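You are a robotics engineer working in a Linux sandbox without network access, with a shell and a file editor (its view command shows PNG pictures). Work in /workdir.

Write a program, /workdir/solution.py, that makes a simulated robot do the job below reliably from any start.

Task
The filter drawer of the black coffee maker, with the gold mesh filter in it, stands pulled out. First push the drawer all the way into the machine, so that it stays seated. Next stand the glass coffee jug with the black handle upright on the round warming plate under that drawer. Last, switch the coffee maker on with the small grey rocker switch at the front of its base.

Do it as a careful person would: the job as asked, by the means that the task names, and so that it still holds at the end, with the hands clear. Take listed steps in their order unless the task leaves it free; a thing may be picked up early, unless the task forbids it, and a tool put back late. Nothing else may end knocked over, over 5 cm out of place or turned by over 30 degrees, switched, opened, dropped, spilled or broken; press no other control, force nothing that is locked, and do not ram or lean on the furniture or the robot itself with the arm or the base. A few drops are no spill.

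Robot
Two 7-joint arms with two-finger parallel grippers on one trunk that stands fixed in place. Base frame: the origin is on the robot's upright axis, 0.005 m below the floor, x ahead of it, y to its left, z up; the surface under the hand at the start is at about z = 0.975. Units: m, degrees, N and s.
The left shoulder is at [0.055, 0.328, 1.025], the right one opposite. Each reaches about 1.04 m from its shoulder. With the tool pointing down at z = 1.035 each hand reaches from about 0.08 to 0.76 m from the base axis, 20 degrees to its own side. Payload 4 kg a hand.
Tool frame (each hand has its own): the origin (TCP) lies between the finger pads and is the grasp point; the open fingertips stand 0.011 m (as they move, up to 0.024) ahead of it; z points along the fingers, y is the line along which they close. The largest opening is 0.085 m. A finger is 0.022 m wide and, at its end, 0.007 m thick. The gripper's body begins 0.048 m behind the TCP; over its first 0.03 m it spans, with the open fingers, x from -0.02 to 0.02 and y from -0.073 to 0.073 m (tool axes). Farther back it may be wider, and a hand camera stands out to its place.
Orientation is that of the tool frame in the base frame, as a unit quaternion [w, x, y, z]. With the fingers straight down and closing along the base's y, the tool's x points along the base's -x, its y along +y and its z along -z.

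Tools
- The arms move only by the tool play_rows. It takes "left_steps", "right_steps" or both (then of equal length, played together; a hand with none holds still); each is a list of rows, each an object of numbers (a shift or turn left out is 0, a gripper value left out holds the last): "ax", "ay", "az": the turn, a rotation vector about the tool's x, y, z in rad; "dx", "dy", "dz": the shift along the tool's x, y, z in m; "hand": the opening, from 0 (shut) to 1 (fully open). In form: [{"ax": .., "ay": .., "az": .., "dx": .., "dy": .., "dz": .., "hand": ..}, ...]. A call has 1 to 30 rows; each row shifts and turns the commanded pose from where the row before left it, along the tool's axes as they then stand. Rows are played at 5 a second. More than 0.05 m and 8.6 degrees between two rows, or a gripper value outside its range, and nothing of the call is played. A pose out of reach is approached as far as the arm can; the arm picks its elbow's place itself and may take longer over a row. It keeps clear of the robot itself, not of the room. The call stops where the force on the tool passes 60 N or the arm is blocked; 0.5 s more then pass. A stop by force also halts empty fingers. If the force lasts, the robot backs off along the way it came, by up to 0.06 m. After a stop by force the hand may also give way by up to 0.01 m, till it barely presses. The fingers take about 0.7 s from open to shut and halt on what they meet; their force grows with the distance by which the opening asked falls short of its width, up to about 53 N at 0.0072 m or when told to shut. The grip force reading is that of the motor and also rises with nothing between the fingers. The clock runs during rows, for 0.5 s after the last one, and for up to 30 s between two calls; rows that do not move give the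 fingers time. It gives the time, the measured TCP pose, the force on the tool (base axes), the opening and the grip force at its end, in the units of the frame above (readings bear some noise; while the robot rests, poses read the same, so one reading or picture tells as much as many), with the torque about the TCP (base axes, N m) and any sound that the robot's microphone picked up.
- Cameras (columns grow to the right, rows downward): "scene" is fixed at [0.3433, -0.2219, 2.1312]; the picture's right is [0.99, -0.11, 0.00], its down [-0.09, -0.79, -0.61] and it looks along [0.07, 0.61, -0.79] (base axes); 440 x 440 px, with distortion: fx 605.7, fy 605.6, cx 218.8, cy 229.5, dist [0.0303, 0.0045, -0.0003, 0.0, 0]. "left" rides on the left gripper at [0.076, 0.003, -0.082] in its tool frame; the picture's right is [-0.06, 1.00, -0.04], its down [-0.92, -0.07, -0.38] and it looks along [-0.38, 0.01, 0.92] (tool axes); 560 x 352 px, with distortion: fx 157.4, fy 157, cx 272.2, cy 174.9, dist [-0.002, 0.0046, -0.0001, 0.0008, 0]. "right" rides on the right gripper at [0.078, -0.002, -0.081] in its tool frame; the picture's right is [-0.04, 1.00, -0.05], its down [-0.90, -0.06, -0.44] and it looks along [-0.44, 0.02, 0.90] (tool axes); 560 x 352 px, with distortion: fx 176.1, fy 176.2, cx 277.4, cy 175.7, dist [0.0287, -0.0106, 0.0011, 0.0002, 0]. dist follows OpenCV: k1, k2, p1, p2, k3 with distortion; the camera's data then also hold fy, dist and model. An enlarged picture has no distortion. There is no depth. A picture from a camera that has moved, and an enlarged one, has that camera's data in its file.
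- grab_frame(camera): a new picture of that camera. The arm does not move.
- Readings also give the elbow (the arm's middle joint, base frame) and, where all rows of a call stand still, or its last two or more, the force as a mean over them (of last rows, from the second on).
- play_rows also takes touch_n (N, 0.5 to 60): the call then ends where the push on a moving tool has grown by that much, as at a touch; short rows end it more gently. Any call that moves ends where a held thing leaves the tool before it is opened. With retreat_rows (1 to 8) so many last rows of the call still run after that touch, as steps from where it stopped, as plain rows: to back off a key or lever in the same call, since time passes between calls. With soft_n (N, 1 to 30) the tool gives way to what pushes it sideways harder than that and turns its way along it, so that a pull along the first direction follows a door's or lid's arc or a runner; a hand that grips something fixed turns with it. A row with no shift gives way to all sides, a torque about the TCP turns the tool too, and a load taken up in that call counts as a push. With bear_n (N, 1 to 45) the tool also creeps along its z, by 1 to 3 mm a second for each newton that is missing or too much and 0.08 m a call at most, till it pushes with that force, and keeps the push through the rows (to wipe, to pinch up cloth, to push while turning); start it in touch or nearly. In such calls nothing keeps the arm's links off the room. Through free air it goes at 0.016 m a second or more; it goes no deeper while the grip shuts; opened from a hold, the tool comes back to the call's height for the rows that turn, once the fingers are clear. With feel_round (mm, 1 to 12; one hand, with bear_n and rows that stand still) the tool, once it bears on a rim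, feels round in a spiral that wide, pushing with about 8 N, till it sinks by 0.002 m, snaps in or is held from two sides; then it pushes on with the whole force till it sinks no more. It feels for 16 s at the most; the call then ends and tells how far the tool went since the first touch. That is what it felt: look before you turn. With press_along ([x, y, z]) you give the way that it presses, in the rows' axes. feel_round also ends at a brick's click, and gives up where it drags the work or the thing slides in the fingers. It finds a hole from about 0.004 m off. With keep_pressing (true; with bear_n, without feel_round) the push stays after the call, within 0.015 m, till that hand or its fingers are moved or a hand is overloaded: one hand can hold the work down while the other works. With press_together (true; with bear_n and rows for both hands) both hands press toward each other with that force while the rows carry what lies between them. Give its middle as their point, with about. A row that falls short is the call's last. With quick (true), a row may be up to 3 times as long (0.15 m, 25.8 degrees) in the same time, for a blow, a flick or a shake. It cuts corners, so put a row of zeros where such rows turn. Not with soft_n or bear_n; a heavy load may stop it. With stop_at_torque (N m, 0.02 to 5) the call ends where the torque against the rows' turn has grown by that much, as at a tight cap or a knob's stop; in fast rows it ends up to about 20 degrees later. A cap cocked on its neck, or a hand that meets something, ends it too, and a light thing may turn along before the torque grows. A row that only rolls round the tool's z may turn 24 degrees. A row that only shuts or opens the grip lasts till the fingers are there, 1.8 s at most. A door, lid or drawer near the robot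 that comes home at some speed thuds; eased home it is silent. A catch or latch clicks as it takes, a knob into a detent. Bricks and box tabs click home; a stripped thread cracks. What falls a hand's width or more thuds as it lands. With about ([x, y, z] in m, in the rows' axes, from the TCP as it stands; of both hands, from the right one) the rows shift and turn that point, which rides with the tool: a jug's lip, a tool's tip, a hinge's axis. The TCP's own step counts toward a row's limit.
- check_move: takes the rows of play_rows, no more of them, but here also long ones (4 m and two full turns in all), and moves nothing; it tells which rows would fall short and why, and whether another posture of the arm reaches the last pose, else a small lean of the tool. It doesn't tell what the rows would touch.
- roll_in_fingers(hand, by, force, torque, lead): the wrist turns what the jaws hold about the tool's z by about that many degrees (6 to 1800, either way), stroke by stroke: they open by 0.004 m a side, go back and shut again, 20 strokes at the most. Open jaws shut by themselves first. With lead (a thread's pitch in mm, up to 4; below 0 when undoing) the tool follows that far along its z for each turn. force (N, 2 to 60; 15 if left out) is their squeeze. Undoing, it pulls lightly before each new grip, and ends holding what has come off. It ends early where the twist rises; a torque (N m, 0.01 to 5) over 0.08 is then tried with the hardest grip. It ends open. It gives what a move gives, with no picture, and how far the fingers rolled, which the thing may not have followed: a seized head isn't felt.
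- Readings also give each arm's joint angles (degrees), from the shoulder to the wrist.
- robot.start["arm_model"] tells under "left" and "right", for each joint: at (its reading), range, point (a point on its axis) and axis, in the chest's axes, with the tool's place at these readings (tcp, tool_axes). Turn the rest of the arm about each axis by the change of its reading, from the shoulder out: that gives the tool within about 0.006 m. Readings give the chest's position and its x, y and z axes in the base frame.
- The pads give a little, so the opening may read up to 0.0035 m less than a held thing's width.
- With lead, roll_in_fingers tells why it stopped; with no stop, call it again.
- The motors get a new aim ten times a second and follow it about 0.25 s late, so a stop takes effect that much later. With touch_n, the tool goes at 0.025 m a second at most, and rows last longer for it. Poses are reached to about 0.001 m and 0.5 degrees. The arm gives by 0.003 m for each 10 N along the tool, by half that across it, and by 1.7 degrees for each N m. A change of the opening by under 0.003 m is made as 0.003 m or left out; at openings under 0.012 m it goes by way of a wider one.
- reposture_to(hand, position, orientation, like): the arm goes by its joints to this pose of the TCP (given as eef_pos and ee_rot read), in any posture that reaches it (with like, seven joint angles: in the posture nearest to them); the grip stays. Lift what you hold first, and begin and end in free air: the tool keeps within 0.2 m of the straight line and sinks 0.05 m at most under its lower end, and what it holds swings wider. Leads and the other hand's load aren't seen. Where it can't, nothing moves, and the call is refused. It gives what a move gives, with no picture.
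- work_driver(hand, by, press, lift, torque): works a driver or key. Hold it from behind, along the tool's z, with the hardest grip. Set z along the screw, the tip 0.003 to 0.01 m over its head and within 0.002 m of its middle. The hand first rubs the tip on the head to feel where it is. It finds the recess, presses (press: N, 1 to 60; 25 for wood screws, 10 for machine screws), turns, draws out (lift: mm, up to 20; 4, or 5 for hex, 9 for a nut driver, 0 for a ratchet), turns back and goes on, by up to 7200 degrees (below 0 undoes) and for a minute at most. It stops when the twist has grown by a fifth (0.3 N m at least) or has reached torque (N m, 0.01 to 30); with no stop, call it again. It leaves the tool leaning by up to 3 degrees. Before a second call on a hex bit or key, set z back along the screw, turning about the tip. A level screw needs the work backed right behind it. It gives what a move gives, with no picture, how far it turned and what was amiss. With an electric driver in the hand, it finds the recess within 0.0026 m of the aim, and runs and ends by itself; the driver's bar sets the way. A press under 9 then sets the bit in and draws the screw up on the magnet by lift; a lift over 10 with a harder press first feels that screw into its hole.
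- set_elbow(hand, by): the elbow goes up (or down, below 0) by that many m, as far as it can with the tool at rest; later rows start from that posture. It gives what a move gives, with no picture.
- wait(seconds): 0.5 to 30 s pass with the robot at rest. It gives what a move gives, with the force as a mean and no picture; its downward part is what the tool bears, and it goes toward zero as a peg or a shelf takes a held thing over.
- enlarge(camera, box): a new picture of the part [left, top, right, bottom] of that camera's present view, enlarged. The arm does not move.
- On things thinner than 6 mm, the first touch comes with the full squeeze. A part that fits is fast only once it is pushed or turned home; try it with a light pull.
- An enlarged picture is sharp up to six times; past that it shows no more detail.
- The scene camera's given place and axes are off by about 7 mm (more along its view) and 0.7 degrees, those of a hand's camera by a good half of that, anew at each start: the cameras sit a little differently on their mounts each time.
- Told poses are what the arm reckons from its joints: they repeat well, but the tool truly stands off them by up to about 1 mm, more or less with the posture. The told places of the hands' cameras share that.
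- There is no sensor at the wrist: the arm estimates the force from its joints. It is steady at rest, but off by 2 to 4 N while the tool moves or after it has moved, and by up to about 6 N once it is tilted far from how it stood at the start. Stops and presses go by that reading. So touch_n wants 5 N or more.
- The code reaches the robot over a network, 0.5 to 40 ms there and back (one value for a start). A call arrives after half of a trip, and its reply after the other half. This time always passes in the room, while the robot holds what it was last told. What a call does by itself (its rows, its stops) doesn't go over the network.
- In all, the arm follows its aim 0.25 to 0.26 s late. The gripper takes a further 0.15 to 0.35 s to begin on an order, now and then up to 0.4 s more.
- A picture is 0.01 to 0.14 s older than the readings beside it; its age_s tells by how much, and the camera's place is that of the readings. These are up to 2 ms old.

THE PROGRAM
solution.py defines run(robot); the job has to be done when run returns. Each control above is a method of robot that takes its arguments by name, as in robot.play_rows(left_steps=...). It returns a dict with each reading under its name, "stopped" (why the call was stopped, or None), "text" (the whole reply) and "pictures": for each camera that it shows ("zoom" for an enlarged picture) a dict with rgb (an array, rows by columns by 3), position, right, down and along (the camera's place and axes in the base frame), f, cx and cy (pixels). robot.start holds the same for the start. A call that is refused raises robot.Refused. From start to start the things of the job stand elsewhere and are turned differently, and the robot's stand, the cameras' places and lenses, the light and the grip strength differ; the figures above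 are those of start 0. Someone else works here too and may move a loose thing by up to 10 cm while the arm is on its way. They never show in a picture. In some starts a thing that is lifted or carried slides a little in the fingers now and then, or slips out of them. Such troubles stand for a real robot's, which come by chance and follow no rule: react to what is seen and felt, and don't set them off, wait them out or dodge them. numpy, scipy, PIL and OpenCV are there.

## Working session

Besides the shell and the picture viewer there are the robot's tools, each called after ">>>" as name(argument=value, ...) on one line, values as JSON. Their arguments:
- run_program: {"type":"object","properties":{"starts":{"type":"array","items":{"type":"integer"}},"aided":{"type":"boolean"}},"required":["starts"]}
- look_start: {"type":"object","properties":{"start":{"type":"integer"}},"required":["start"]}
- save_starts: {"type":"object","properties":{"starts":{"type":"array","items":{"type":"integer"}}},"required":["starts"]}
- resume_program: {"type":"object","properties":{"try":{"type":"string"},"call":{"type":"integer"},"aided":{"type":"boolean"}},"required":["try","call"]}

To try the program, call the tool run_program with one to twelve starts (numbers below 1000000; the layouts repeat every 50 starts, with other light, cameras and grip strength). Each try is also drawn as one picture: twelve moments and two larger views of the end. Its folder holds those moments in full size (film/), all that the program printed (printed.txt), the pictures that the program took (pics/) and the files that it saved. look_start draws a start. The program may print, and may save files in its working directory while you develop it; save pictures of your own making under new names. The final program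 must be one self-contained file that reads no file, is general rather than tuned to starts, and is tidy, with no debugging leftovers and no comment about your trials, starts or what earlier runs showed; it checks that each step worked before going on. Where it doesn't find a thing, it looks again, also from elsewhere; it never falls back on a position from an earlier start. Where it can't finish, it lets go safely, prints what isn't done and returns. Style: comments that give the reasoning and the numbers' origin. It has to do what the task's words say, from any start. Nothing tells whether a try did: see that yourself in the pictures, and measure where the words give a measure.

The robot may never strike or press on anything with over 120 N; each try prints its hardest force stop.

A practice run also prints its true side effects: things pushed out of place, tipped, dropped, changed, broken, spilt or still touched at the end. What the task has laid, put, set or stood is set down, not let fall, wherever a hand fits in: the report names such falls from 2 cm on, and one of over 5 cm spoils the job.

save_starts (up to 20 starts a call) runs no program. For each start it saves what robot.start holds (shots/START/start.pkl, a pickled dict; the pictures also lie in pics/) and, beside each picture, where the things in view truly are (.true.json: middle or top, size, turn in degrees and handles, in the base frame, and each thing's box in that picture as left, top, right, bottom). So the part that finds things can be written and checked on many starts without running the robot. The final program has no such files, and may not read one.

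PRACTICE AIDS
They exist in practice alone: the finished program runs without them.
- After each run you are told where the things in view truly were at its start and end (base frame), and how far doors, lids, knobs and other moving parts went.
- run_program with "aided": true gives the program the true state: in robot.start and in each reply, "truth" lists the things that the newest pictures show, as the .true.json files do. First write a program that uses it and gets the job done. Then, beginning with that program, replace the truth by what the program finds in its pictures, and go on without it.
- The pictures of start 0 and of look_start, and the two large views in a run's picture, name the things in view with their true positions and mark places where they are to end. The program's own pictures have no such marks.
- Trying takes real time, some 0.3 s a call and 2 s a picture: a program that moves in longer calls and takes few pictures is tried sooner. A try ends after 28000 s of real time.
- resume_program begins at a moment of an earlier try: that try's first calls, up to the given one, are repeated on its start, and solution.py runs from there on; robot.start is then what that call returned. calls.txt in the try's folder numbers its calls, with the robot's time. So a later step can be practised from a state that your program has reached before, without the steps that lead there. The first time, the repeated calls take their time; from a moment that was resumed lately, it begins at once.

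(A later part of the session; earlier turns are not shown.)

```bash
cd /workdir && cat src/p0*.py src/p1*.py
```

```text
"""Shut the coffee maker's filter drawer, stand the jug on the plate, switch on.

One hand does the whole job. Its camera finds the machine and the jug by
fitting simple solid models to their outlines (Scene), every move is first
played through on a model of the arm (Routes), and every step is checked by
sight before the next one begins (Job).

A pose is [x, y, z, yaw, bank, tilt] in m and degrees: turns about z, then the
new x, then the new y. The shapes below are measured off rectified close-up
pictures and given at nominal size. Where the things stand, how they are turned
and how large they are is all found by the camera.
"""
import contextlib
import copy
import itertools
from types import SimpleNamespace

import cv2
import numpy as np
from scipy.linalg import null_space
from scipy.ndimage import grey_dilation, map_coordinates, uniform_filter1d
from scipy.spatial import ConvexHull
from scipy.spatial.distance import cdist
from scipy.spatial.transform import Rotation

# The machine's frame: origin on the counter under the middle of the warming
# plate, x into the machine, y to the left. Boxes are (low corner, high corner).
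BASE = ((-0.0875, -0.159, 0.001), (0.15, 0.0815, 0.0405))
COLUMN = ((0.086, -0.159, 0.035), (0.15, 0.082, 0.34))
TANK = ((-0.0676, -0.155, 0.041), (0.0724, -0.0906, 0.244))
HOUSING = ((-0.073, -0.083, 0.23), (0.14, 0.082, 0.334))    # round the drawer
SHOULDER = ((-0.074, -0.159, 0.279), (0.14, -0.07, 0.334))  # over the tank
LID = ((-0.0785, -0.159, 0.326), (0.15, 0.0815, 0.3595))
DRAWER_FRONT = ((-0.082, -0.0695, 0.2296), (-0.073, 0.0695, 0.3216))
TRAY = ((-0.076, -0.066, 0.229), (0.06, 0.066, 0.27))
PULL = ((-0.113, -0.034, 0.2725), (-0.102, 0.034, 0.2835))  # the drawer's bar handle
DRAWER_TRAVEL = 0.133
PLATE_Z = 0.043
COUNTER_HEIGHT = 0.972  # grows and shrinks with the whole workplace
ROCKER_PIVOT = (-0.094, 0.0, 0.022)
ROCKER_SPOT = (-0.1013, 0.0, 0.026)  # where it is pressed: 6 mm under its top edge
ROCKER_THROW = 12                    # degrees to either side; with its top pressed in, it is on
ROCKER_ON = ROCKER_THROW - 1.5       # less what sight may be off

# The kitchen corner round the machine, as generous zones to keep out of.
CABINET = ((-0.105, -2.0, 0.40), (1.0, 1.0, 2.0))
KITCHEN = (
    ((-2.0, 0.12, -1.0), (1.0, 1.0, 2.0)),        # side wall
    ((-0.445, -2.0, -1.0), (1.0, 1.0, 0.0)),      # counter
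    CABINET,
    ((-0.15, -2.0, 0.40), (1.0, -0.2, 2.0)),      # its handles
    ((-0.42, -2.0, 0.0), (1.0, -0.16, 0.06)),     # drying mat and baking sheets
    ((-0.37, -0.45, 0.0), (-0.09, -0.18, 0.17)),  # pot lid on them
    ((-0.03, -2.0, 0.0), (1.0, -0.16, 0.40)),     # ornaments at the back
    ((-0.26, -2.0, 0.0), (1.0, -0.66, 0.28)),     # glasses and dish rack
)
# The free counter up to the jug's height: kept out of as long as the jug isn't found.
JUG_ZONE = ((-0.52, -0.25, 0.0), (0.08, 0.12, 0.15))
# The same until the machine is found (base frame): all beside the robot's shoulders,
# and all that may stand on a counter.
UNSEEN = (((-1.0, 0.47, 0.0), (2.0, 2.0, 3.0)), ((-1.0, -2.0, 0.0), (2.0, -0.47, 3.0)),
          ((0.2, -2.0, 0.0), (2.0, 2.0, 1.15)))

# The jug's frame: origin in the middle of its foot, x toward the handle.
# Profiles are (radius, height); the handle is a bent rod through four points.
JUG_HEIGHT = 0.149
RIM_RADIUS = 0.0485  # to the middle of its wall
RIM_THICKNESS = 0.007
BELLY = ((0.053, 0.0), (0.06, 0.01), (0.067, 0.025), (0.0667, 0.065), (0.0594, 0.095),
         (0.051, 0.127))
COLLAR = ((0.0528, 0.1245), (0.0521, JUG_HEIGHT))
HANDLE = ((0.05, 0.0, 0.138), (0.092, 0.0, 0.133), (0.1035, 0.0, 0.123), (0.1043, 0.0, 0.0445))
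HANDLE_RADIUS = 0.007

# From the robot's data.
FULL_OPENING = 0.085
STROKE = 0.003  # the least step that the fingers make
FINGER_HALF_WIDTH, FINGER_THICKNESS = 0.011, 0.007


class GiveUp(Exception):
    """The job can't go on; the text says why."""


class Mishap(Exception):
    """A move went wrong in a way that another attempt can make good."""


# ======== Geometry


def wrap(degrees):
    """The same angles between -180 and 180."""
    return (np.asarray(degrees) + 180.0) % 360.0 - 180.0


def unit(vectors):
    return vectors / np.linalg.norm(vectors, axis=-1, keepdims=True)


def rotation(pose):
    return Rotation.from_euler('ZXY', np.asarray(pose, float)[..., 3:], degrees=True)


def pose_of(position, turn):
    return np.concatenate([position, turn.as_euler('ZXY', degrees=True)], -1)


def tool_pose(position, yaw, pitch):
    """The fingers point to `yaw` and `pitch` below the level, the camera under them."""
    return np.r_[position, yaw, 0.0, 90.0 + pitch]


def place(frame, points):
    """Points that are given in the frame of a pose, seen from outside it."""
    return np.asarray(points) @ rotation(frame).as_matrix().T + frame[:3]


def compose(frame, pose):
    """A pose that is given in the frame of another, seen from outside it."""
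    return pose_of(place(frame, pose[:3]), rotation(frame) * rotation(pose))


def inverse(pose):
    back = rotation(pose).inv()
    return pose_of(-back.apply(pose[:3]), back)


def shifted(pose, shift):
    return np.r_[pose[:3] + shift, pose[3:]]


def raised(pose, height, slant=0.0):
    """The tool at least that high; with a slant it also draws back as it rises."""
    fingers = rotation(pose).apply((0.0, 0.0, slant))
    return shifted(pose, max(height - pose[2], 0.0) * np.r_[-fingers[:2], 1.0])


def backed(pose, distance):
    """The tool drawn back along its fingers."""
    return np.r_[place(pose, (0.0, 0.0, -distance)), pose[3:]]


def difference(goal, start):
    """The change from pose to pose: the shift, and the turn as a rotation vector."""
    turn = (rotation(goal) * rotation(start).inv()).as_rotvec(degrees=True)
    return np.concatenate([goal[..., :3] - start[..., :3], turn], -1)


def changed(pose, change):
    """The pose after such a change."""
    turn = Rotation.from_rotvec(change[..., 3:], degrees=True)
    return pose_of(pose[..., :3] + change[..., :3], turn * rotation(pose))


def extent(change, metres, degrees):
    """How many steps of that length and turn a change of pose is worth."""
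    return np.maximum(np.linalg.norm(change[..., :3], axis=-1) / metres,
                      np.linalg.norm(change[..., 3:], axis=-1) / degrees)


def corners(box, margin=0.0):
    """The eight corners of the box, grown by the margin."""
    return np.array(list(itertools.product(*(np.array(box) + ((-margin,), (margin,))).T)))


def ring(radius, height, count):
    """Points on a level circle."""
    angles = np.linspace(0.0, 2.0 * np.pi, count, endpoint=False)
    return np.c_[radius * np.cos(angles), radius * np.sin(angles), np.full(count, height)]


def with_radii(centres, radii):
    """Balls: (x, y, z, radius)."""
    return np.concatenate([centres, np.broadcast_to(radii, centres.shape[:-1])[..., None]], -1)


def beads(start, end, radius, count):
    """Balls in a row."""
    return with_radii(np.linspace(start, end, count), radius)


def box_gaps(balls, boxes):
    """The distance of each ball from each box; below 0 where they overlap."""
    beyond = [np.maximum(boxes[:, 0, i] - balls[..., i, None], balls[..., i, None] - boxes[:, 1, i])
              for i in range(3)]
    outside = np.sqrt(sum(np.maximum(part, 0.0) ** 2 for part in beyond))
    return outside + np.minimum(np.maximum.reduce(beyond), 0.0) - balls[..., 3:]


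def ball_gaps(balls, others):
    """The distance of each ball from each of the others."""
    apart = cdist(balls[..., :3].reshape(-1, 3), others[:, :3])
    return apart.reshape(*balls.shape[:-1], -1) - balls[..., 3:] - others[:, 3]


def tip_reach(opening):
    """How far the fingertips stand ahead of the TCP.

    They swing on 57.5 mm links, from 11 mm when open to 24 mm when shut.
    """
    return np.sqrt(0.0575 ** 2 - (opening / 2 - 0.0057) ** 2) - 0.033


def hand_balls(opening):
    """The hand as balls in the tool frame: those of the fingertips, and the rest."""
    tip, tips = tip_reach(opening), []
    rest = [beads((0, 0, -0.088), (0, 0, -0.15), 0.04, 3),                   # body
            beads((0, 0, -0.19), (0, 0, -0.27), 0.05, 3),                    # wrist
            beads((0.055, 0, -0.11), (0.082, 0, -0.102), 0.028, 2),          # camera
            beads((0.06, -0.025, -0.155), (0.06, 0.025, -0.155), 0.028, 2),  # wrist module
            beads((-0.036, 0, -0.095), (-0.036, 0, -0.11), 0.025, 2)]        # plug
    for side in (-1, 1):
        pad, knuckle = side * (opening / 2 + 0.004), side * (opening / 2 + 0.012)
        tips += [beads((x, pad, tip - 0.004), (x, pad, tip - 0.028), 0.006, 3)
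                 for x in (-0.006, 0.006)]
        rest.append(beads((0, knuckle, tip - 0.054), (0, side * 0.05, -0.078), 0.021, 3))
    return np.concatenate(tips), np.concatenate(rest)


def jug_balls(scale):
    """The jug as balls in its own frame; the foot, which touches down, is left out."""
    return scale * np.r_[with_radii(ring(0.032, 0.045, 8), 0.036),   # belly
                         with_radii(ring(0.03, 0.09, 6), 0.032),     # shoulder
                         with_radii(ring(0.045, 0.141, 16), 0.009),  # rim
                         beads(HANDLE[0], HANDLE[1], 0.008, 4),
                         beads(HANDLE[2], HANDLE[3], 0.008, 7)]
```

```bash
cd /workdir && cat src/p2*.py
```

```text
# ======== Moving


class Arm:
    """One arm: its readings, its moves and a model of its joints (in radians)."""
    NEAR_STOP = 0.05  # 3 degrees from the end of a joint's range
    # From the wrist by the elbow toward the shoulder. The robot picks the elbow's
    # place itself, so the links are taken as up to 4 cm thicker toward it.
    LINK_RADII = (0.075, 0.065, 0.07, 0.075, 0.085, 0.11, 0.09, 0.08, 0.07)

    def __init__(self, robot, side):
        self.robot, self.side, self.reply = robot, side, robot.start
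        model, chest = robot.start['arm_model'][side], np.array(robot.start['chest position'])
        self.rest, self.limits = np.radians(model['at']), np.radians(model['range']).T
        self.points, self.axes = np.array(model['point']) + chest, unit(np.array(model['axis']))
        self.tcp, self.tool_axes = np.array(model['tcp']) + chest, np.array(model['tool_axes']).T
        self.lens = robot.start['pictures'][side]
        self.camera = place(inverse(self.pose), self.lens['position'])  # in the tool frame
        self.camera_axes = rotation(self.pose).inv().apply(
            [self.lens[name] for name in ('right', 'down', 'along')])
        self.refused = np.zeros((0, 7))  # postures that the robot would not swing into

    def read(self, name):
        return np.array(self.reply[f'{self.side}_{name}'], float)

    @property
    def pose(self):
        return pose_of(self.read('eef_pos'), Rotation.from_quat(np.roll(self.read('ee_rot'), -1)))

    @property
    def joints(self):
        return np.radians(self.read('joint angles'))

    @property
    def opening(self):
        return float(self.read('gripper_width'))

    @property
    def force(self):
        return self.read('contact_force')

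    def rows(self, poses, metres, degrees):
        """Rows, none longer than that, that lead from here through the poses."""
        track = [self.pose]
        for goal in poses:
            start = track[-1]
            change = difference(goal, start)
            count = int(np.ceil(extent(change, metres, degrees) - 1e-6))
            track += [changed(start, change * (i + 1) / count) for i in range(count)]
        rows = []
        for start, goal in zip(track, track[1:]):
            step = compose(inverse(start), goal)
            values = np.r_[step[:3], rotation(step).as_rotvec()].tolist()
            rows.append(dict(zip(('dx', 'dy', 'dz', 'ax', 'ay', 'az'), values)))
        return rows

    def play(self, rows, **options):
        """Play the rows, 30 to a call; False if something stopped them."""
        for first in range(0, len(rows), 30):
            steps = {f'{self.side}_steps': rows[first:first + 30]}
            self.reply = self.robot.play_rows(**steps, **options)
            if self.reply['stopped']:
                return False
        return True

    def move(self, *poses, speed=0.15, **options):
        """Go through the poses; a row lasts 0.2 s and has to turn by less than 8.6 degrees."""
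        return self.play(self.rows(poses, 0.2 * speed, 7.5), **options)

    def nudge(self, shift, **options):
        return self.move(shifted(self.pose, shift), **options)

    def grip(self, opening):
        """Drive the fingers to that opening; the still rows cover their lag."""
        return self.play([{'hand': opening / FULL_OPENING}] * 3)

    def reposture(self, pose, joints):
        """Swing by the joints into that posture; where that fails, it is remembered."""
        with contextlib.suppress(self.robot.Refused):
            self.reply = self.robot.reposture_to(
                hand=self.side, position=pose[:3].tolist(), like=np.degrees(joints).tolist(),
                orientation=np.roll(rotation(pose).as_quat(), 1).tolist())
            if not self.reply['stopped']:
                return True
        self.refused = np.r_[self.refused, [joints]]
        return False

    def reaches(self, poses):
        """Ask the robot itself, which also knows where its own body is."""
        rows = self.rows(poses, 0.3, 60.0)[:30]
        return not rows or 'fall short' not in self.robot.check_move(
            **{f'{self.side}_steps': rows})['text']

    def forward(self, joints):
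        """For each row of joint angles: the TCP, the tool's axes, the joints' points and axes."""
        turn, shift = np.tile(np.eye(3), (len(joints), 1, 1)), np.zeros((len(joints), 3))
        points, axes = np.zeros((2, len(joints), 7, 3))
        for i, angles in enumerate((joints - self.rest).T):
            points[:, i], axes[:, i] = turn @ self.points[i] + shift, turn @ self.axes[i]
            turn = turn @ Rotation.from_rotvec(np.outer(angles, self.axes[i])).as_matrix()
            shift = points[:, i] - turn @ self.points[i]
        return turn @ self.tcp + shift, turn @ self.tool_axes, points, axes

    def strayed(self, joints):
        """Whether the elbow is further from where those angles put it than half its allowance."""
        elbows = self.forward(np.array([joints, self.joints]))[2][:, 3]
        return np.linalg.norm(elbows[1] - elbows[0]) > 0.02

    def follow(self, joints, poses, limited=True):
        """Follow a small step as the robot does, with the least motion of the joints.

        This is damped least squares. It gives the new joint angles, and whether each
        pose was reached to 2 mm and half a degree, about as well as the robot does.
        """
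        wanted = rotation(poses).as_matrix()
        limits = self.limits if limited else (-np.inf, np.inf)
        for _ in range(4):
            tcp, turn, points, axes = self.forward(joints)
            error = np.c_[poses[:, :3] - tcp, 0.5 * np.cross(turn, wanted, axis=1).sum(2)]
            effect = np.concatenate([np.cross(axes, tcp[:, None] - points), axes], 2)
            for _ in range(2):  # the second time without the joints that are at a stop
                square = effect.transpose(0, 2, 1) @ effect + 2e-4 * np.eye(6)
                change = (effect @ np.linalg.solve(square, error[..., None]))[..., 0]
                moved = np.clip(joints + np.clip(change, -0.4, 0.4), *limits)
                effect[moved == joints] = 0.0
            joints = moved
        return joints, np.linalg.norm(error * (1, 1, 1, 0.2, 0.2, 0.2), axis=1) < 0.002

    def solve(self, joints, poses):
        """Postures for these poses near the given ones, and whether each is a real one."""
        _, turn, _, axes = self.forward(joints)
        # The last joint takes its share of the turn first, which may be a large one.
        twist = (rotation(poses) * Rotation.from_matrix(turn).inv()).as_rotvec()
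        joints = joints + np.outer((twist * axes[:, 6]).sum(1), np.eye(7)[6])
        for _ in range(5):
            joints, reached = self.follow(joints, poses, limited=False)
        joints = np.radians(wrap(np.degrees(joints)))
        room = np.minimum(joints - self.limits[0], self.limits[1] - joints).min(1)
        return joints, reached & (room > self.NEAR_STOP)

    def balls(self, joints, riders):
        """For each row of joint angles: the balls that ride on the tool, then the links."""
        tcp, turn, points, _ = self.forward(joints)
        shoulder, elbow, wrist = points[:, 1], points[:, 3], points[:, 5]
        centres = np.concatenate([riders[:, :3] @ turn.transpose(0, 2, 1) + tcp[:, None],
                                  np.linspace(wrist, elbow, 6, axis=1),
                                  np.linspace(elbow, shoulder, 6, axis=1)[:, 1:4]], 1)
        return with_radii(centres, np.r_[riders[:, 3], self.LINK_RADII])


class Routes:
    """Ways for the hand, played through on the model leg by leg.

    A way is a namespace of the choices that make it up, its poses, its cost and
    the joint angles at its end. Its swing and its arrival are each the index of
    a pose and the joint angles there. Ways that leave the arm's reach or come
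    too near to anything drop out. Costs only rank the rest; 1 is worth a detour
    of about 0.8 m.
    """
    LEAST_GAP = 0.003  # about what sight and the arm may be off together
    EASY_GAP = 0.025   # anything nearer than this makes a way cost more
    # Postures to search from: the forearm ahead, the upper arm leaning to either side or not.
    SEEDS = [np.radians((turn, lean, turn, 85, -lean * turn / 90, 90, 0))
             for turn, leans in ((-90, (12, 24, 36)), (90, (12, 24, 36)), (0, (20,)))
             for lean in np.r_[leans, np.negative(leans)]]
    # In the machine's frame: over the free counter, and before the counter's edge.
    HUBS = ((-0.3, -0.06), (-0.42, -0.17))

    def __init__(self, arm, idle_arm, scene):
        self.arm, self.scene, self.obstacles = arm, scene, scene.obstacles(scene.drawer)
        self.idle = idle_arm.balls(idle_arm.joints[None], hand_balls(FULL_OPENING)[1])[0]
        self.ways = [SimpleNamespace(poses=[arm.pose], joints=arm.joints, cost=0.0,
                                     swing=None, arrival=(None, None))]

    def keep(self, count):
        """Keep that many of the cheapest ways, in their order."""
        self.ways = sorted(self.ways, key=lambda way: way.cost)[:count]
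        return self

    def branch(self, name, options, cost=lambda option: 0.0):
        """New routes in which every way is split into one for each option."""
        routes = copy.copy(self)
        routes.ways = [
            SimpleNamespace(**{**vars(way), name: option, 'cost': way.cost + cost(option)})
            for way in self.ways for option in options]
        return routes

    def gaps(self, balls, with_jug):
        """The distance of each ball from each obstacle."""
        others = np.r_[self.idle, self.scene.jug_obstacle()] if with_jug else self.idle
        gaps = [box_gaps(with_radii(place(inverse(frame), balls[..., :3]), balls[..., 3]), boxes)
                for frame, boxes in self.obstacles]
        return np.concatenate([*gaps, ball_gaps(balls, others)], -1)

    def gauge(self, balls_now, with_jug):
        """A measure of the least gap round each set of balls.

        What is near something now may stay as near, or it could never get away.
        """
        allowance = np.maximum(0.0, 2 * self.LEAST_GAP - self.gaps(balls_now, with_jug))
        return lambda balls: (self.gaps(balls, with_jug) + allowance).min((1, 2))

    def arm_gauge(self, opening, with_tips=True, with_jug=True):
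        """A measure of the least gap round the arm for each row of joint angles."""
        hand, hand_now = (np.concatenate(hand_balls(width)[0 if with_tips else 1:])
                          for width in (opening, self.arm.opening))
        gauge = self.gauge(self.arm.balls(self.arm.joints[None], hand_now), with_jug)
        return lambda joints: gauge(self.arm.balls(joints, hand))

    def add_leg(self, goals, joints, steps, advance):
        """Step all ways to their goals. advance(which ways, how far along) gives their gaps."""
        gap, effort = np.full(len(goals), self.EASY_GAP), np.zeros(len(goals))
        for step in range(1, int(steps.max()) + 1):
            going = np.flatnonzero((steps >= step) & (gap >= self.LEAST_GAP))
            if len(going):
                gap[going] = np.minimum(gap[going], advance(going, step / steps[going, None]))
                # Near a joint's stop, or with the wrist within 20 degrees of straight,
                # the arm is hard to foresee.
                room = np.abs(joints[going, None] - self.arm.limits).min((1, 2))
                awkward = (room < Arm.NEAR_STOP) | (np.abs(joints[going, 5]) < 0.35)
                effort[going] += 1 + 10 * awkward
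        costs = 0.03 * effort + 2.0 * (1.0 - gap / self.EASY_GAP) ** 2
        for way, goal, end, cost in zip(self.ways, goals, joints, costs):
            way.poses, way.joints, way.cost = way.poses + [goal], end, way.cost + cost
        self.ways = list(itertools.compress(self.ways, gap >= self.LEAST_GAP))
        return self

    def extend(self, goal, opening, touching=False, carrying=False):
        """Add a straight leg to the pose goal(way), checked every 25 mm or 8 degrees.

        While touching, the fingertips may meet things; while carrying, the jug
        rides along as way.grasp holds it.
        """
        if not self.ways:
            return self
        goals = np.array([goal(way) for way in self.ways])
        start = np.array([way.poses[-1] for way in self.ways])
        joints = np.array([way.joints for way in self.ways])
        change = difference(goals, start)
        arm_gap = self.arm_gauge(opening, not (touching or carrying), not carrying)
        if carrying:
            jug, jug_gap = jug_balls(self.scene.scale), self.gauge(self.scene.jug_obstacle(), False)
            load = np.array([place(way.grasp.jug, jug[:, :3]) for way in self.ways])

        def advance(going, part):
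            poses = changed(start[going], part * change[going])
            joints[going], reached = self.arm.follow(joints[going], poses)
            bent = np.abs(joints[going, 5]) > 0.12  # a straight wrist may whirl round
            gap = np.where(reached & bent, arm_gap(joints[going]), 0.0)
            if carrying:
                centres = load[going] @ rotation(poses).inv().as_matrix() + poses[:, None, :3]
                gap = np.minimum(gap, jug_gap(with_radii(centres, jug[:, 3])))
            return gap

        return self.add_leg(goals, joints, np.ceil(extent(change, 0.025, 8.0) - 1e-6), advance)

    def swing(self, goal, opening, imagined=False):
        """Add a leg to goal(way) that goes by the joints, into any posture there.

        An imagined one only tells which postures there are.
        """
        routes = self.branch('seed', self.SEEDS)
        if routes.ways:
            ends, real = self.arm.solve(np.array([way.seed for way in routes.ways]),
                                        np.array([goal(way) for way in routes.ways]))
            real &= (cdist(ends, self.arm.refused) > 0.4).all(1)
            routes.ways, ends = list(itertools.compress(routes.ways, real)), ends[real]
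        if not routes.ways:
            return routes
        start = ends if imagined else np.array([way.joints for way in routes.ways])
        for way, end in zip(routes.ways, ends):
            way.swing = len(way.poses), end
            way.cost += 0.0 if imagined else end[1] ** 2  # an upright upper arm has the most room
        arm_gap, change = self.arm_gauge(opening), ends - start
        return routes.add_leg([goal(way) for way in routes.ways], ends,
                              np.ceil(np.abs(change).max(1) / np.radians(12)),
                              lambda going, part: arm_gap(start[going] + part * change[going]))

    def approach(self, goal, opening):
        """Lead from here to goal(way).

        The ways go straight, over the top, or by a hub, which has room to swing
        the elbow and to wind the wrist afresh.
        """
        scene, here = self.scene, self.arm.pose
        level = scene.point(0, 0, JUG_HEIGHT)[2] + 0.08  # the camera, too, passes over the jug
        # The hand rises and sinks not at all, plumb, or slanting along its fingers.
        rises = ((0.0, 0.0), (level, 0.0), (level, 1.0))
        routes = self.branch('rise', rises).extend(lambda way: raised(here, *way.rise), opening)
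        for x, y in self.HUBS:
            hub = np.r_[scene.point(x, y, 0)[:2], level]
            leads = copy.copy(self).keep(1).branch('rise', rises)
            leads.extend(lambda way: raised(here, *way.rise), opening)
            leads = leads.branch('hub', [tool_pose(hub, here[3] + turn, pitch)
                                         for turn in (-40, 0, 40) for pitch in (90, 70)])
            for lead in leads.extend(lambda way: way.hub, opening).keep(1).ways:
                swung = self.branch('poses', [lead.poses], lambda poses: lead.cost + 0.5)
                swung = swung.branch('joints', [lead.joints])
                swung = swung.swing(lambda way: tool_pose(hub, goal(way)[3], 90), opening)
                routes.ways += swung.branch('rise', rises[1:]).ways
        routes.extend(lambda way: raised(goal(way), *way.rise), opening).extend(goal, opening)
        for way in routes.ways:
            way.arrival = len(way.poses), way.joints
        return routes

    def best(self):
        """The cheapest way whose beginning the robot agrees to, or None."""
        for way in self.keep(25).ways:
            if self.arm.reaches(way.poses[1:way.swing[0] if way.swing else None]):
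                return way
        return None
```

```bash
cd /workdir && head -c 16000 src/p3*.py
```

```text
# ======== Seeing


def solid(points, rounding=0.0, shades=(-1, 0)):
    """A convex body round the points.

    Its shades tell how it looks before the room and before other bodies:
    -1 darker, 1 lighter, 0 either way.
    """
    if rounding:
        # The faces of this grid give directions about 22.5 degrees apart.
        grid = np.array(list(itertools.product((-1, -0.42, 0, 0.42, 1), repeat=3)))
        ball = rounding * unit(grid[np.abs(grid).max(1) == 1])
        points = (np.asarray(points)[:, None] + ball).reshape(-1, 3)
    hull = ConvexHull(points)
    return SimpleNamespace(corners=hull.points[hull.vertices], shades=shades,
                           faces=np.unique(hull.equations.round(6), axis=0))


def block(box, rounding=0.0, shades=(-1, 0)):
    """A box with rounded edges."""
    return solid(corners(box, -rounding), rounding, shades)


def lathed(*profile):
    """Points on the profile as it is turned about z."""
    return np.concatenate([ring(radius, height, 48) for radius, height in profile])


def outline(body, eye, spacing):
    """Points on the body's outline, that many radians apart for the eye, and their normals."""
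    rays = unit(body.corners - eye)
    middle = unit(rays.mean(0))
    flat = rays @ null_space([middle]) / np.maximum(rays @ middle, 0.05)[:, None]
    loop = ConvexHull(flat).vertices
    loop = np.r_[loop, loop[0]]
    arc = np.r_[0.0, np.cumsum(np.linalg.norm(np.diff(rays[loop], axis=0), axis=1))]
    at = np.arange(spacing / 2, arc[-1], spacing)
    points = np.stack([np.interp(at, arc, values) for values in body.corners[loop].T], 1)
    normals = unit(np.cross(rays[loop[:-1]], rays[loop[1:]]))[np.searchsorted(arc, at) - 1]
    return points, normals * -np.sign(normals @ middle)[:, None]


def ray_entries(body, eye, points):
    """Where the rays from the eye enter the body: 1 is at the points, inf is nowhere."""
    height = body.faces[:, :3] @ eye + body.faces[:, 3]
    slope = (points - eye) @ body.faces[:, :3].T + 1e-12
    crossing = -height / slope
    entry = np.where(slope < 0, crossing, 0.0).max(1)
    return np.where(entry < np.where(slope > 0, crossing, np.inf).min(1), entry, np.inf)


# The bodies of each part that moves as one. The rocker's are given from its pivot.
BODIES = {
    'machine': [
        block(BASE, 0.011), block(COLUMN, 0.011), block(TANK, 0.007), block(LID, 0.0135),
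        block(HOUSING), block(SHOULDER),
        solid(lathed((0.0614, 0.0412), (0.0614, 0.0414)), shades=(-1, -1)),  # warming plate
        *(solid(lathed((0.003, 0), (0.003, 0.0002))[:, ::-1] + (-0.0904, y, 0.0214), shades=(-1, 1))
          for y in (-0.0386, -0.0534))],                                     # lamps
    'drawer': [block(DRAWER_FRONT, 0.004), block(PULL, 0.0054), block(TRAY)],
    'rocker': [
        block(((-0.0054, -0.0117, -0.0112), (0.0042, 0.0117, 0.0105)), 0.0026, (0, 0)),
        block(((-0.0056, -0.0109, -0.0098), (-0.0054, 0.0109, 0.0108)), shades=(0, 1))],  # face
    'jug': [
        solid(lathed(*BELLY), shades=(0, 0)), solid(lathed(*COLLAR)),
        solid(lathed((RIM_RADIUS, JUG_HEIGHT), (RIM_RADIUS, JUG_HEIGHT + 0.0005)), shades=(0, 0))],
    'handle': [solid(HANDLE[i:i + 2], 0.0067) for i in range(3)],
    # The open fingers' pads in the tool frame: their black rubber, and the light metal by it.
    'pads': [solid(corners(box) * (1, side, 1), shades=(shade, shade)) for side in (-1, 1)
             for box, shade in ((((-0.0101, 0.0423, -0.026), (0.01, 0.0447, 0.0097)), -1),
                                (((0.01, 0.0447, -0.026), (0.0101, 0.05, 0.0097)), 1))],
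}
MACHINE_PARTS, JUG_PARTS = ('machine', 'drawer', 'rocker'), ('jug', 'handle')


class Picture:
    """An enlarged picture of the hand's camera that just holds the points, or all its view."""

    def __init__(self, arm, points=None):
        size = np.array(arm.lens['rgb'].shape[1::-1])
        low, part = np.zeros(2), 1.0
        if points is not None:
            seen = (place(inverse(arm.pose), points) - arm.camera) @ arm.camera_axes.T
            pixels = np.clip(self.pixels(arm.lens, seen), 0, size)
            # Past six times, enlarging shows no more.
            part = np.clip(1.1 * (np.ptp(pixels, axis=0) / size).max(), 1 / 6, 1)
            low = np.clip((pixels.min(0) + pixels.max(0) - part * size) / 2, 0, size - part * size)
        box = np.r_[low, low + part * size].astype(int).tolist()
        self.data = arm.robot.enlarge(camera=arm.side, box=box)['pictures']['zoom']
        self.side, self.hand, self.opening = arm.side, arm.pose, arm.opening
        axes = Rotation.from_matrix([self.data[name] for name in ('right', 'down', 'along')])
        self.camera = pose_of(self.data['position'], axes.inv())
        grey = cv2.GaussianBlur(self.data['rgb'].mean(2, dtype=np.float32), (0, 0), 0.8)
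        # Ratios of brightness don't depend on the light; the offset keeps down the grain.
        self.level = np.log(grey + max(0.15 * np.percentile(grey, 90), 1.0))

    @staticmethod
    def pixels(lens, seen):
        """Where points of the camera's frame show; those behind it land far outside."""
        depth = np.maximum(seen[..., 2:], 0.005)
        return lens['f'] * seen[..., :2] / depth + (lens['cx'], lens['cy'])

    def without_hand(self):
        """The brightness levels, blanked where the gripper is in the picture."""
        level, half, tip = self.level.copy(), self.opening / 2, tip_reach(self.opening)
        end = ((-FINGER_HALF_WIDTH, half, tip), (FINGER_HALF_WIDTH, half + 0.008, tip))
        knuckle = ((-0.02, half, tip - 0.05), (0.02, half + 0.03, tip - 0.045))
        finger = np.r_[corners(end, 0.002), corners(knuckle, 0.002)]
        links = np.r_[finger[8:], corners(((-0.02, 0.008, -0.095), (0.02, 0.065, -0.095)))]
        body = corners(((-0.036, -0.04, -0.1), (0.036, 0.04, -0.07)))
        to_camera = compose(inverse(self.camera), self.hand)
        for piece in (finger, finger * (1, -1, 1), links, links * (1, -1, 1), body):
            pixels = self.pixels(self.data, place(to_camera, piece)).astype(np.int32)
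            cv2.fillConvexPoly(level, cv2.convexHull(pixels), np.nan)
        return level

    def sample(self, level, seen):
        """The levels at points of the camera's frame; NaN where they aren't in view."""
        pixels = self.pixels(self.data, seen)
        return map_coordinates(level, (pixels[..., 1], pixels[..., 0]), order=1, cval=np.nan)


class Estimate:
    """All that is unknown as one vector with its covariance, refined picture by picture."""
    SLOTS = {'left': slice(0, 6), 'right': slice(6, 12),  # how a camera is off its told pose
             'machine': slice(12, 18), 'scale': 18, 'drawer': 19, 'rocker': 20,
             'jug': slice(21, 27)}                        # heights count from the counter
    # The small changes by which slopes are taken.
    STEPS = np.r_[np.tile([1e-5] * 3 + [1e-3] * 3, 3), 1e-4, 1e-5, 1e-2, [1e-5] * 3, [1e-3] * 3]
    OFFSETS = np.arange(-45, 46)  # the steps across an outline at which its edge is sought
    SHAPE_ERROR = 0.0004          # how far the simple solids lie off the things' true shapes

    def __init__(self):
        self.values, self.covariance = np.zeros(27), np.zeros((27, 27))
        self.fitted = None  # the marks of the last fit
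        for side in ('left', 'right'):  # the mounts' tolerances, from the robot's data
            self.assume(side, 0.0, (0.003, 0.003, 0.006, 0.3, 0.3, 0.3))

    def __getitem__(self, name):
        return self.values[self.SLOTS[name]].copy()

    def assume(self, name, value, spread):
        """Take it to be about that; with a spread, forget what was known of it."""
        slot = self.SLOTS[name]
        self.values[slot] = value
        if spread is not None:
            self.covariance[slot], self.covariance[:, slot] = 0.0, 0.0
            self.loosen(name, spread)

    def assuming(self, guess):
        """A copy in which the guess, {name: (value, spread)}, replaces what was known."""
        estimate = copy.copy(self)
        estimate.values, estimate.covariance = self.values.copy(), self.covariance.copy()
        for name, (value, spread) in guess.items():
            estimate.assume(name, value, spread)
        return estimate

    def loosen(self, name, spread):
        """Allow that it has changed by about that much; a matrix holds one such change a row."""
        changes = np.zeros((6, len(self.values)))
        if np.ndim(spread):
            changes[:, self.SLOTS[name]] = spread if np.ndim(spread) == 2 else np.diag(spread)
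        else:
            changes[0, self.SLOTS[name]] = spread
        self.covariance += changes.T @ changes

    def pose(self, part):
        """The part's pose in the base frame."""
        scale = self['scale']
        machine = shifted(self['machine'], (0, 0, COUNTER_HEIGHT * scale))
        if part in JUG_PARTS:
            return shifted(self['jug'], (0, 0, machine[2]))
        if part == 'drawer':
            return np.r_[place(machine, (-scale * self['drawer'], 0, 0)), machine[3:]]
        if part == 'rocker':
            pivot = place(machine, scale * np.array(ROCKER_PIVOT))
            return np.r_[pivot, machine[3], 0, self['rocker']]
        return machine

    def bounds(self, parts, margin=0.015):
        """Points round the parts, that far out."""
        return np.concatenate([place(self.pose(part), self['scale'] * body.corners) + margin * step
                               for part in parts for body in BODIES[part]
                               for step in np.r_[np.eye(3), -np.eye(3)]])

    def frame(self, part, picture):
        """The matrix and the shift that take a part's points into the camera's frame."""
        pose, scale = (picture.hand, 1.0) if part == 'pads' else (self.pose(part), self['scale'])
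        pose = compose(inverse(compose(picture.camera, self[picture.side])), pose)
        return scale * rotation(pose).as_matrix(), pose[:3]

    def marks(self, picture, parts, spacing=6.0, beyond_view=False):
        """The parts' visible outlines as marks so many pixels apart, in the camera's frame."""
        frames = {part: self.frame(part, picture) for part in parts}
        found = []
        for part, (matrix, shift) in frames.items():
            eye = np.linalg.solve(matrix, -shift)
            for body in BODIES[part]:
                points, normals = outline(body, eye, spacing / picture.data['f'])
                found.append((points @ matrix.T + shift, unit(normals @ matrix.T),
                              np.tile(body.shades, (len(points), 1)), np.full(len(points), part)))
        columns = [np.concatenate(column) for column in zip(*found)]
        level = picture.level if 'pads' in parts else picture.without_hand()
        in_view = np.isfinite(picture.sample(level, columns[0])) | beyond_view
        points, normals, shades, names = (column[in_view] for column in columns)
        # A ray that passes just outside a mark meets what hides it, or else its background.
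        entries = np.full(len(points), np.inf)
        for part, (matrix, shift) in frames.items():
            back = np.linalg.inv(matrix)
            beside = (points + self.SHAPE_ERROR * normals - shift) @ back.T
            for body in BODIES[part]:
                entries = np.minimum(entries, ray_entries(body, back @ -shift, beside))
            if part == 'machine':  # from above, the wall cabinet hides the back of the lid
                entries[ray_entries(block(CABINET), back @ -shift, beside) < 1] = 0.0
        shades, shown = np.where(np.isinf(entries), *shades.T), entries > 1
        return SimpleNamespace(points=points[shown], normals=normals[shown], shades=shades[shown],
                               parts=names[shown], level=level,
                               pixel=np.linalg.norm(points[shown], axis=1) / picture.data['f'])

    def slopes(self, picture, marks):
        """How far each mark moves along its normal with each of the unknowns."""
        slopes = np.zeros((len(marks.points), len(self.values)))
        for part in np.unique(marks.parts):
            own, (matrix, shift) = marks.parts == part, self.frame(part, picture)
            local = (marks.points[own] - shift) @ np.linalg.inv(matrix).T
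            for i in np.flatnonzero(self.covariance.diagonal()):
                self.values[i] += self.STEPS[i]
                matrix, shift = self.frame(part, picture)
                self.values[i] -= self.STEPS[i]
                moves = local @ matrix.T + shift - marks.points[own]
                slopes[own, i] = (moves * marks.normals[own]).sum(1) / self.STEPS[i]
        return slopes

    def edges(self, picture, marks, steps):
        """For each mark, at steps of that length across it: the squared rise of the brightness.

        A rise that goes against the mark's shade counts as none.
        """
        across = (marks.normals * steps[:, None])[:, None] * self.OFFSETS[:, None]
        levels = picture.sample(marks.level, marks.points[:, None] + across)
        rise = np.nan_to_num(np.gradient(levels, axis=1))
        rise = uniform_filter1d(rise, 3, axis=0)  # an edge goes on to the next mark, grain doesn't
        return np.where(marks.shades[:, None] * rise > 0, 0.0, rise ** 2)

    def align(self, picture, parts):
        """Of all that the doubt allows, take what lays the most marks on edges."""
        marks = self.marks(picture, parts)
        variances, directions = np.linalg.eigh(self.covariance)
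        root = directions * np.sqrt(np.maximum(variances, 0.0))
        moves = self.slopes(picture, marks) @ root
        # With twelve steps to a mark's standard deviation, the offsets span nearly four of them.
        steps = np.maximum(marks.pixel, np.linalg.norm(moves, axis=1) / 12)
        edges = self.edges(picture, marks, steps)
        # All rises well over the grain's 4 % a step count alike, so that one bright edge can't
        # outvote many faint ones. A mark with no shade meets an edge twice as often by chance.
        merit = edges / (edges + 0.04 ** 2) * np.where(marks.shades, 1.0, 0.5)[:, None]
        # Only those few directions of the doubt are searched that show in this picture.
        patterns, sizes, turns = np.linalg.svd(moves / steps[:, None], full_matrices=False)
        shows = (np.abs(patterns * sizes) > 1.5).any(0)
        # Differential evolution, on edges that are blunted less and less.
        random = np.random.default_rng(0)
        guesses = 1.3 * random.normal(size=(3000, shows.sum()))
        for slack in (4, 3, 3, 2, 2, 1.5, 1.5, 1, 1):
            blunt = grey_dilation(merit, structure=[-(np.arange(-8, 9) / (2 * slack)) ** 2])
            at = np.rint(guesses @ (patterns * sizes)[:, shows].T).astype(int) - self.OFFSETS[0]
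            scores = blunt[np.arange(len(blunt)), np.clip(at, 0, len(self.OFFSETS) - 1)].sum(1)
            best = guesses[np.argsort((guesses ** 2).sum(1) - scores)[:150]]
            parents, ahead, behind = best[random.integers(len(best), size=(3, 1500))]
            guesses = np.r_[best, parents + random.random((1500, 1)) * (ahead - behind)]
        self.values += root @ turns[shows].T @ best[0]

    def fit(self, picture, parts):
        """Draw the parts' outlines onto the picture's edges, as an iterated Kalman update."""
        prior = self.values.copy()
        self.align(picture, parts)
        for breadth in (1.5, 1.0):
            marks, start = self.marks(picture, parts), self.values.copy()
            slopes = self.slopes(picture, marks) / marks.pixel[:, None]
            edges = self.edges(picture, marks, marks.pixel)
            misfit = self.SHAPE_ERROR / marks.pixel
            window = breadth * (1.5 + misfit)  # in pixels: an edge is blurred over about 1.5
            for _ in range(10):
                # Each mark is drawn to the middle of the edges in a window round it. It is
                # trusted less where they are as faint as grain, or far off.
                at = slopes @ (self
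```

```bash
cd /workdir && tail -c +16001 src/p3*.py
```

```text
.values - start)
                away = (self.OFFSETS - at[:, None]) / window[:, None]
                pull = edges * np.exp(-0.5 * away ** 2) + 1e-12
                strength = pull.sum(1)
                goal = pull @ self.OFFSETS / strength
                scatter = pull @ self.OFFSETS ** 2 / strength - goal ** 2
                trust = strength ** 2 / (strength ** 2 + (0.001 * window) ** 2)
                trust /= 1 + ((goal - at) / (0.6 * window)) ** 4
                # Neighbouring marks err alike, so only every tenth counts as a reading.
                weighted = slopes.T * 0.1 * trust / (scatter + 0.3 + misfit ** 2)
                covariance = np.linalg.solve(
                    np.eye(len(prior)) + self.covariance @ weighted @ slopes, self.covariance)
                self.values = prior + covariance @ weighted @ (goal - slopes @ (prior - start))
        nearest = np.where(np.abs(away) < 0.7, edges, 0.0).max(1)
        marks.met = nearest / (nearest + 0.03 ** 2)  # near 1 on an edge that stands out of grain
        self.covariance, self.fitted = covariance, marks
        return self

    def share(self, parts):
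        """What share of the parts' marks met edges in the last fit; a few marks prove little."""
        met = self.fitted.met[np.isin(self.fitted.parts, parts)]
        return met.sum() / (len(met) + 2)

    def evidence(self, parts):
        """How many more of the parts' marks met an edge than the 45 % that do by chance."""
        return (self.fitted.met[np.isin(self.fitted.parts, parts)] - 0.45).sum()

    def contrast(self, picture, parts, places, reach):
        """A quick score for the parts at each place, from a few marks.

        It is how much more the brightness changes across their outline than along it,
        between probes that reach so far to either side.
        """
        marks = self.marks(picture, parts, 0.025 * picture.data['f'], beyond_view=True)
        matrix, shift = self.frame(parts[0], picture)
        steps = reach * np.array([marks.normals, unit(np.cross(marks.normals, marks.points))])
        probes = (marks.points + np.array([steps, -steps]) - shift) @ np.linalg.inv(matrix).T
        turns = Rotation.from_euler('z', -places[:, 3:4], degrees=True).as_matrix()
        points = probes.reshape(-1, 3) @ (turns * places[:, 4, None, None]) + places[:, None, :3]
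        seen = place(inverse(compose(picture.camera, self[picture.side])), points)
        change = np.subtract(*np.split(picture.sample(marks.level, seen), 2, axis=1))
        across, along = np.split(np.tanh(np.abs(change) / (40 * reach)), 2, axis=1)
        return np.nansum(across - along, 1) / (len(marks.points) + 5)

    def search(self, picture, parts, places, guess, reach, count):
        """The guesses for the most likely few of the places (x, y, z, yaw, scale)."""
        # Places that are seen from the same side, to a seventh of a radian, share one outline.
        back = Rotation.from_euler('z', -places[:, 3:4], degrees=True)
        aspects = np.rint(7 * unit(back.apply(picture.camera[:3] - places[:, :3]))) @ (400, 20, 1)
        scores = np.zeros(len(places))
        for aspect in np.unique(aspects):
            alike = np.flatnonzero(aspects == aspect)
            typical = self.assuming(guess(*places[alike[len(alike) // 2]]))
            scores[alike] = typical.contrast(picture, parts, places[alike], reach)
        places, guesses = places[np.argsort(-scores)], []
        while len(guesses) < count and len(places):
            guesses.append(guess(*places[0]))
            # Places nearer to it than this would end in the same fit.
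            places = places[(np.abs(places - places[0]) > (0.03, 0.03, 0.02, 10, 1)).any(1)]
        return guesses


class Scene:
    """What is known of the machine and the jug, and the looks that keep it up to date.

    Each look tells whether it has made its thing out.
    """
    # The share of an outline that lies on edges is about 0.85 where it belongs, and up to 0.6
    # by chance. Less is asked of the machine, as the jug may hide a part of it.
    FOUND, MACHINE_FOUND = 0.7, 0.64

    def __init__(self):
        self.estimate = Estimate()
        self.estimate.assume('drawer', 0.92 * DRAWER_TRAVEL, 0.01)  # it "stands pulled out"
        self.kitchen = None  # the machine's pose before it was touched
        self.jug_known = False

    machine = property(lambda self: self.estimate.pose('machine'))
    jug = property(lambda self: self.estimate.pose('jug'))
    yaw = property(lambda self: self.machine[3])
    inward = property(lambda self: rotation(self.machine).apply((1, 0, 0)))
    scale = property(lambda self: self.estimate['scale'])
    drawer = property(lambda self: self.estimate['drawer'])
    rocker = property(lambda self: self.estimate['rocker'])
    parts = property(lambda self: MACHINE_PARTS + (JUG_PARTS if self.jug_known else ()))

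    def point(self, *local):
        """From the machine's frame, at nominal size, to the base frame."""
        return place(self.machine, self.scale * np.array(local, float))

    def local(self, point):
        """From the base frame to the machine's, at nominal size."""
        return place(inverse(self.machine), point) / self.scale

    def obstacles(self, drawer):
        """Pairs of a frame and the boxes in it, with the drawer that far open."""
        if self.kitchen is None:
            return [(np.zeros(6), np.array(UNSEEN))]
        out = np.array(((drawer, 0, 0), (0, 0, 0)))
        machine = [BASE, COLUMN, TANK, HOUSING, SHOULDER, LID, DRAWER_FRONT - out, PULL - out]
        kitchen = KITCHEN if self.jug_known else (*KITCHEN, JUG_ZONE)
        return [(self.machine, self.scale * np.array(machine)),
                (self.kitchen, self.scale * np.array(kitchen))]

    def jug_obstacle(self):
        """The jug as balls in the base frame."""
        if not self.jug_known:
            return np.zeros((0, 4))
        balls = jug_balls(self.scale)
        return with_radii(place(self.jug, balls[:, :3]), balls[:, 3])

    def fits(self, picture, parts, guesses, judged):
        """A fit from each guess; the first is the one that suits the judged parts best."""
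        fits = [self.estimate.assuming(guess).fit(picture, parts) for guess in guesses]
        return sorted(fits, key=lambda fit: -fit.evidence(judged))

    def accept(self, fit, *checks, least=FOUND):
        """Take the fit over if it lays each of those groups of parts on edges."""
        good = all(fit.share(parts) > least for parts in checks)
        if good:
            self.estimate = fit
        return good

    def see_pads(self, arm):
        """The open fingers' pads are a known target that shows how the camera sits on its mount."""
        pads = np.concatenate([body.corners for body in BODIES['pads']])
        self.estimate.fit(Picture(arm, place(arm.pose, 1.3 * pads)), ['pads'])

    def find_machine(self, arm):
        """Search all of the counter that the robot can reach, in any kitchen's size."""
        def guess(x, y, z, yaw, scale, doubt=0.02):
            # The height follows from the scale, but for the robot's stand of about 1 cm.
            return {'machine': ((x, y, 0, yaw, 0, 0), (doubt, doubt, 0.007, 250 * doubt, 0, 0)),
                    'scale': (scale, doubt), 'drawer': (self.drawer, 0.01)}

        # Half a step of this grid moves the outline by about the probes' reach of 9 mm.
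        grid = itertools.product(np.arange(0.55, 1.1, 0.025), np.arange(-0.7, 0.7, 0.016),
                                 range(-50, 51, 10), np.arange(0.85, 1.08, 0.02))
        places = np.array([(x, y, COUNTER_HEIGHT * scale, yaw, scale) for x, y, yaw, scale in grid])
        picture = Picture(arm)
        guesses = self.estimate.search(picture, MACHINE_PARTS, places, guess, 0.009, 20)
        fits = self.fits(picture, MACHINE_PARTS, guesses, MACHINE_PARTS)
        # The whole view tells the direction; distance and yaw take an enlarged one.
        picture = Picture(arm, fits[0].bounds(MACHINE_PARTS, 0.04))
        fits = self.fits(picture, MACHINE_PARTS, guesses, MACHINE_PARTS)
        for doubt in (0.02, 0.012, 0.007):
            guesses = [guess(*fit['machine'][:4] + (0, 0, 0, turn * doubt), fit['scale'], doubt)
                       for fit in fits[:3] for turn in (-400, 0, 400)]
            fits = self.fits(picture, MACHINE_PARTS, guesses, MACHINE_PARTS)
        return (self.accept(fits[0], MACHINE_PARTS, least=self.MACHINE_FOUND)
                and self.see_machine(arm))

    def machine_guesses(self, doubt=0.008):
        """Guesses for a machine that a push may have shifted so far.

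        There are three yaws, as the tank's edges are easily taken for the column's.
        """
        self.estimate.loosen('machine', (doubt, doubt, 0.0005, 1.5, 0, 0))
        return [{'machine': (self.estimate['machine'] + (0, 0, 0, turn, 0, 0), None)}
                for turn in (-3, 0, 3)]

    def see_machine(self, arm):
        """See where the machine is and how far its drawer is open."""
        whole = self.estimate.assuming({'drawer': (DRAWER_TRAVEL, 0)}).bounds(MACHINE_PARTS)
        guesses = [{**guess, 'drawer': (opening, 0.008)} for guess in self.machine_guesses()
                   for opening in np.linspace(0, DRAWER_TRAVEL, 9)]
        fit = self.fits(Picture(arm, whole), self.parts, guesses, MACHINE_PARTS)[0]
        if not self.accept(fit, ['machine'], ['drawer'], least=self.MACHINE_FOUND):
            return False
        # Closer pictures of its foot and of its head give the last millimetres.
        self.estimate.loosen('drawer', 0.002)
        head = np.r_[self.estimate.bounds(['drawer']), self.point(*corners(LID)[:4])]
        for points in (self.point(*corners(BASE, 0.015)), head):
            self.estimate.fit(Picture(arm, points), self.parts)
        if self.kitchen is None:
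            self.kitchen = self.machine
        return True

    def see_base(self, arm, doubt=0.008):
        """See where the front of the base is, which may be that far off."""
        front = ((-0.1, -0.16, 0), (0.06, 0.08, 0.045))  # with the plate and the rocker
        picture = Picture(arm, self.point(*corners(front, 0.015)))
        fits = self.fits(picture, self.parts, self.machine_guesses(doubt), MACHINE_PARTS)
        return self.accept(fits[0], MACHINE_PARTS, least=self.MACHINE_FOUND)

    def see_rocker(self, arm):
        """See how the rocker stands; the lamps beside it show exactly where the base is."""
        panel = ((-0.105, -0.065, -0.005), (-0.085, 0.025, 0.048))
        picture = Picture(arm, self.point(*corners(panel)))
        angles = (-ROCKER_THROW, 0, ROCKER_THROW)
        for _ in range(2):  # the second fit is free of the pull toward the first guess
            guesses = [{'rocker': (angle, ROCKER_THROW / 2)} for angle in angles]
            fit = max(self.fits(picture, self.parts, guesses, ['rocker']),
                      key=lambda fit: fit.share(['rocker']))
            angles = [fit['rocker']]
        return self.accept(fit, ['rocker'])

    def find_jug(self, arm):
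        """Search the counter and the plate for the jug's body, then all round it for the handle."""
        def guess(x, y, z, heading=0, turn=0):
            return {'jug': ((x, y, z, heading, 0, 0), (0.006, 0.006, 0.001, turn, 0, 0))}

        # From beyond the counter's edge to the base, and from the drying mat to the wall.
        grid = itertools.product(np.arange(-0.5, -0.13, 0.004), np.arange(-0.2, 0.09, 0.004), [0])
        places = np.array([(*spot, 0, self.scale) for spot in self.point(*grid)])
        picture = Picture(arm)
        guesses = self.estimate.search(
            picture, ['jug'], places, lambda x, y, *_: guess(x, y, 0), 0.003, 8)
        guesses.append(guess(*self.machine[:2], self.scale * PLATE_Z))
        body = self.fits(picture, (*MACHINE_PARTS, 'jug'), guesses, ['jug'])[0]
        handles = place(body.pose('jug'), ring(0.11, 0.13, 12))
        picture = Picture(arm, np.r_[body.bounds(['jug']), handles])
        guesses = [guess(*body['jug'][:3], heading, 7) for heading in range(0, 360, 18)]
        fit = self.fits(picture, MACHINE_PARTS + JUG_PARTS, guesses, JUG_PARTS)[0]
        self.jug_known = self.accept(fit, ['jug'], ['handle'])
        return self.jug_known

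    def jug_guess(self, pose, spread):
        return {'jug': (shifted(pose, (0, 0, -self.machine[2])), spread)}

    def expect_jug(self, pose):
        """Note where the hand has brought the jug."""
        self.estimate = self.estimate.assuming(self.jug_guess(pose, None))

    def see_jug(self, arm, *guesses):
        """Look for the jug near where it is expected. Its glass often shows but faintly.

        A later guess has to beat the first one by more marks than chance would give it.
        """
        picture = Picture(arm, self.estimate.bounds(JUG_PARTS))
        fits = [self.estimate.assuming(guess).fit(picture, self.parts) for guess in guesses]
        best = max(fits, key=lambda fit: fit.evidence(JUG_PARTS) + 6.5 * (fit is fits[0]))
        return best.share(['jug']) > 0.5 and self.accept(best, JUG_PARTS)

    def jug_in_place(self, arm):
        """See whether the jug stands where it was last seen or set down, and where exactly.

        A fit that ends about twice its spread away may be a wrong one, and doesn't count.
        """
        expected = self.jug
        return (self.see_jug(arm, self.jug_guess(expected, (0.006, 0.006, 0.002, 6, 0, 0)))
                and extent(difference(self.jug, expected), 0.012, 10) < 1)

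    def see_held_jug(self, arm, hold):
        """Between the pads the jug pivots about the closing line, or it slides down along them."""
        def slips(*sizes):  # along and about the tool's axes
            return wrap([compose(compose(arm.pose, slip), inverse(hold)) - jug
                         for slip in np.diag(sizes)])

        jug = compose(arm.pose, inverse(hold))
        self.expect_jug(jug)
        return self.see_jug(
            arm, self.jug_guess(jug, slips(0.003, 0.001, 0.003, 3, 3, 5)),
            self.jug_guess(shifted(jug, (0, 0, -0.01)), slips(0.009, 0.001, 0.009, 2, 2, 2)))
```

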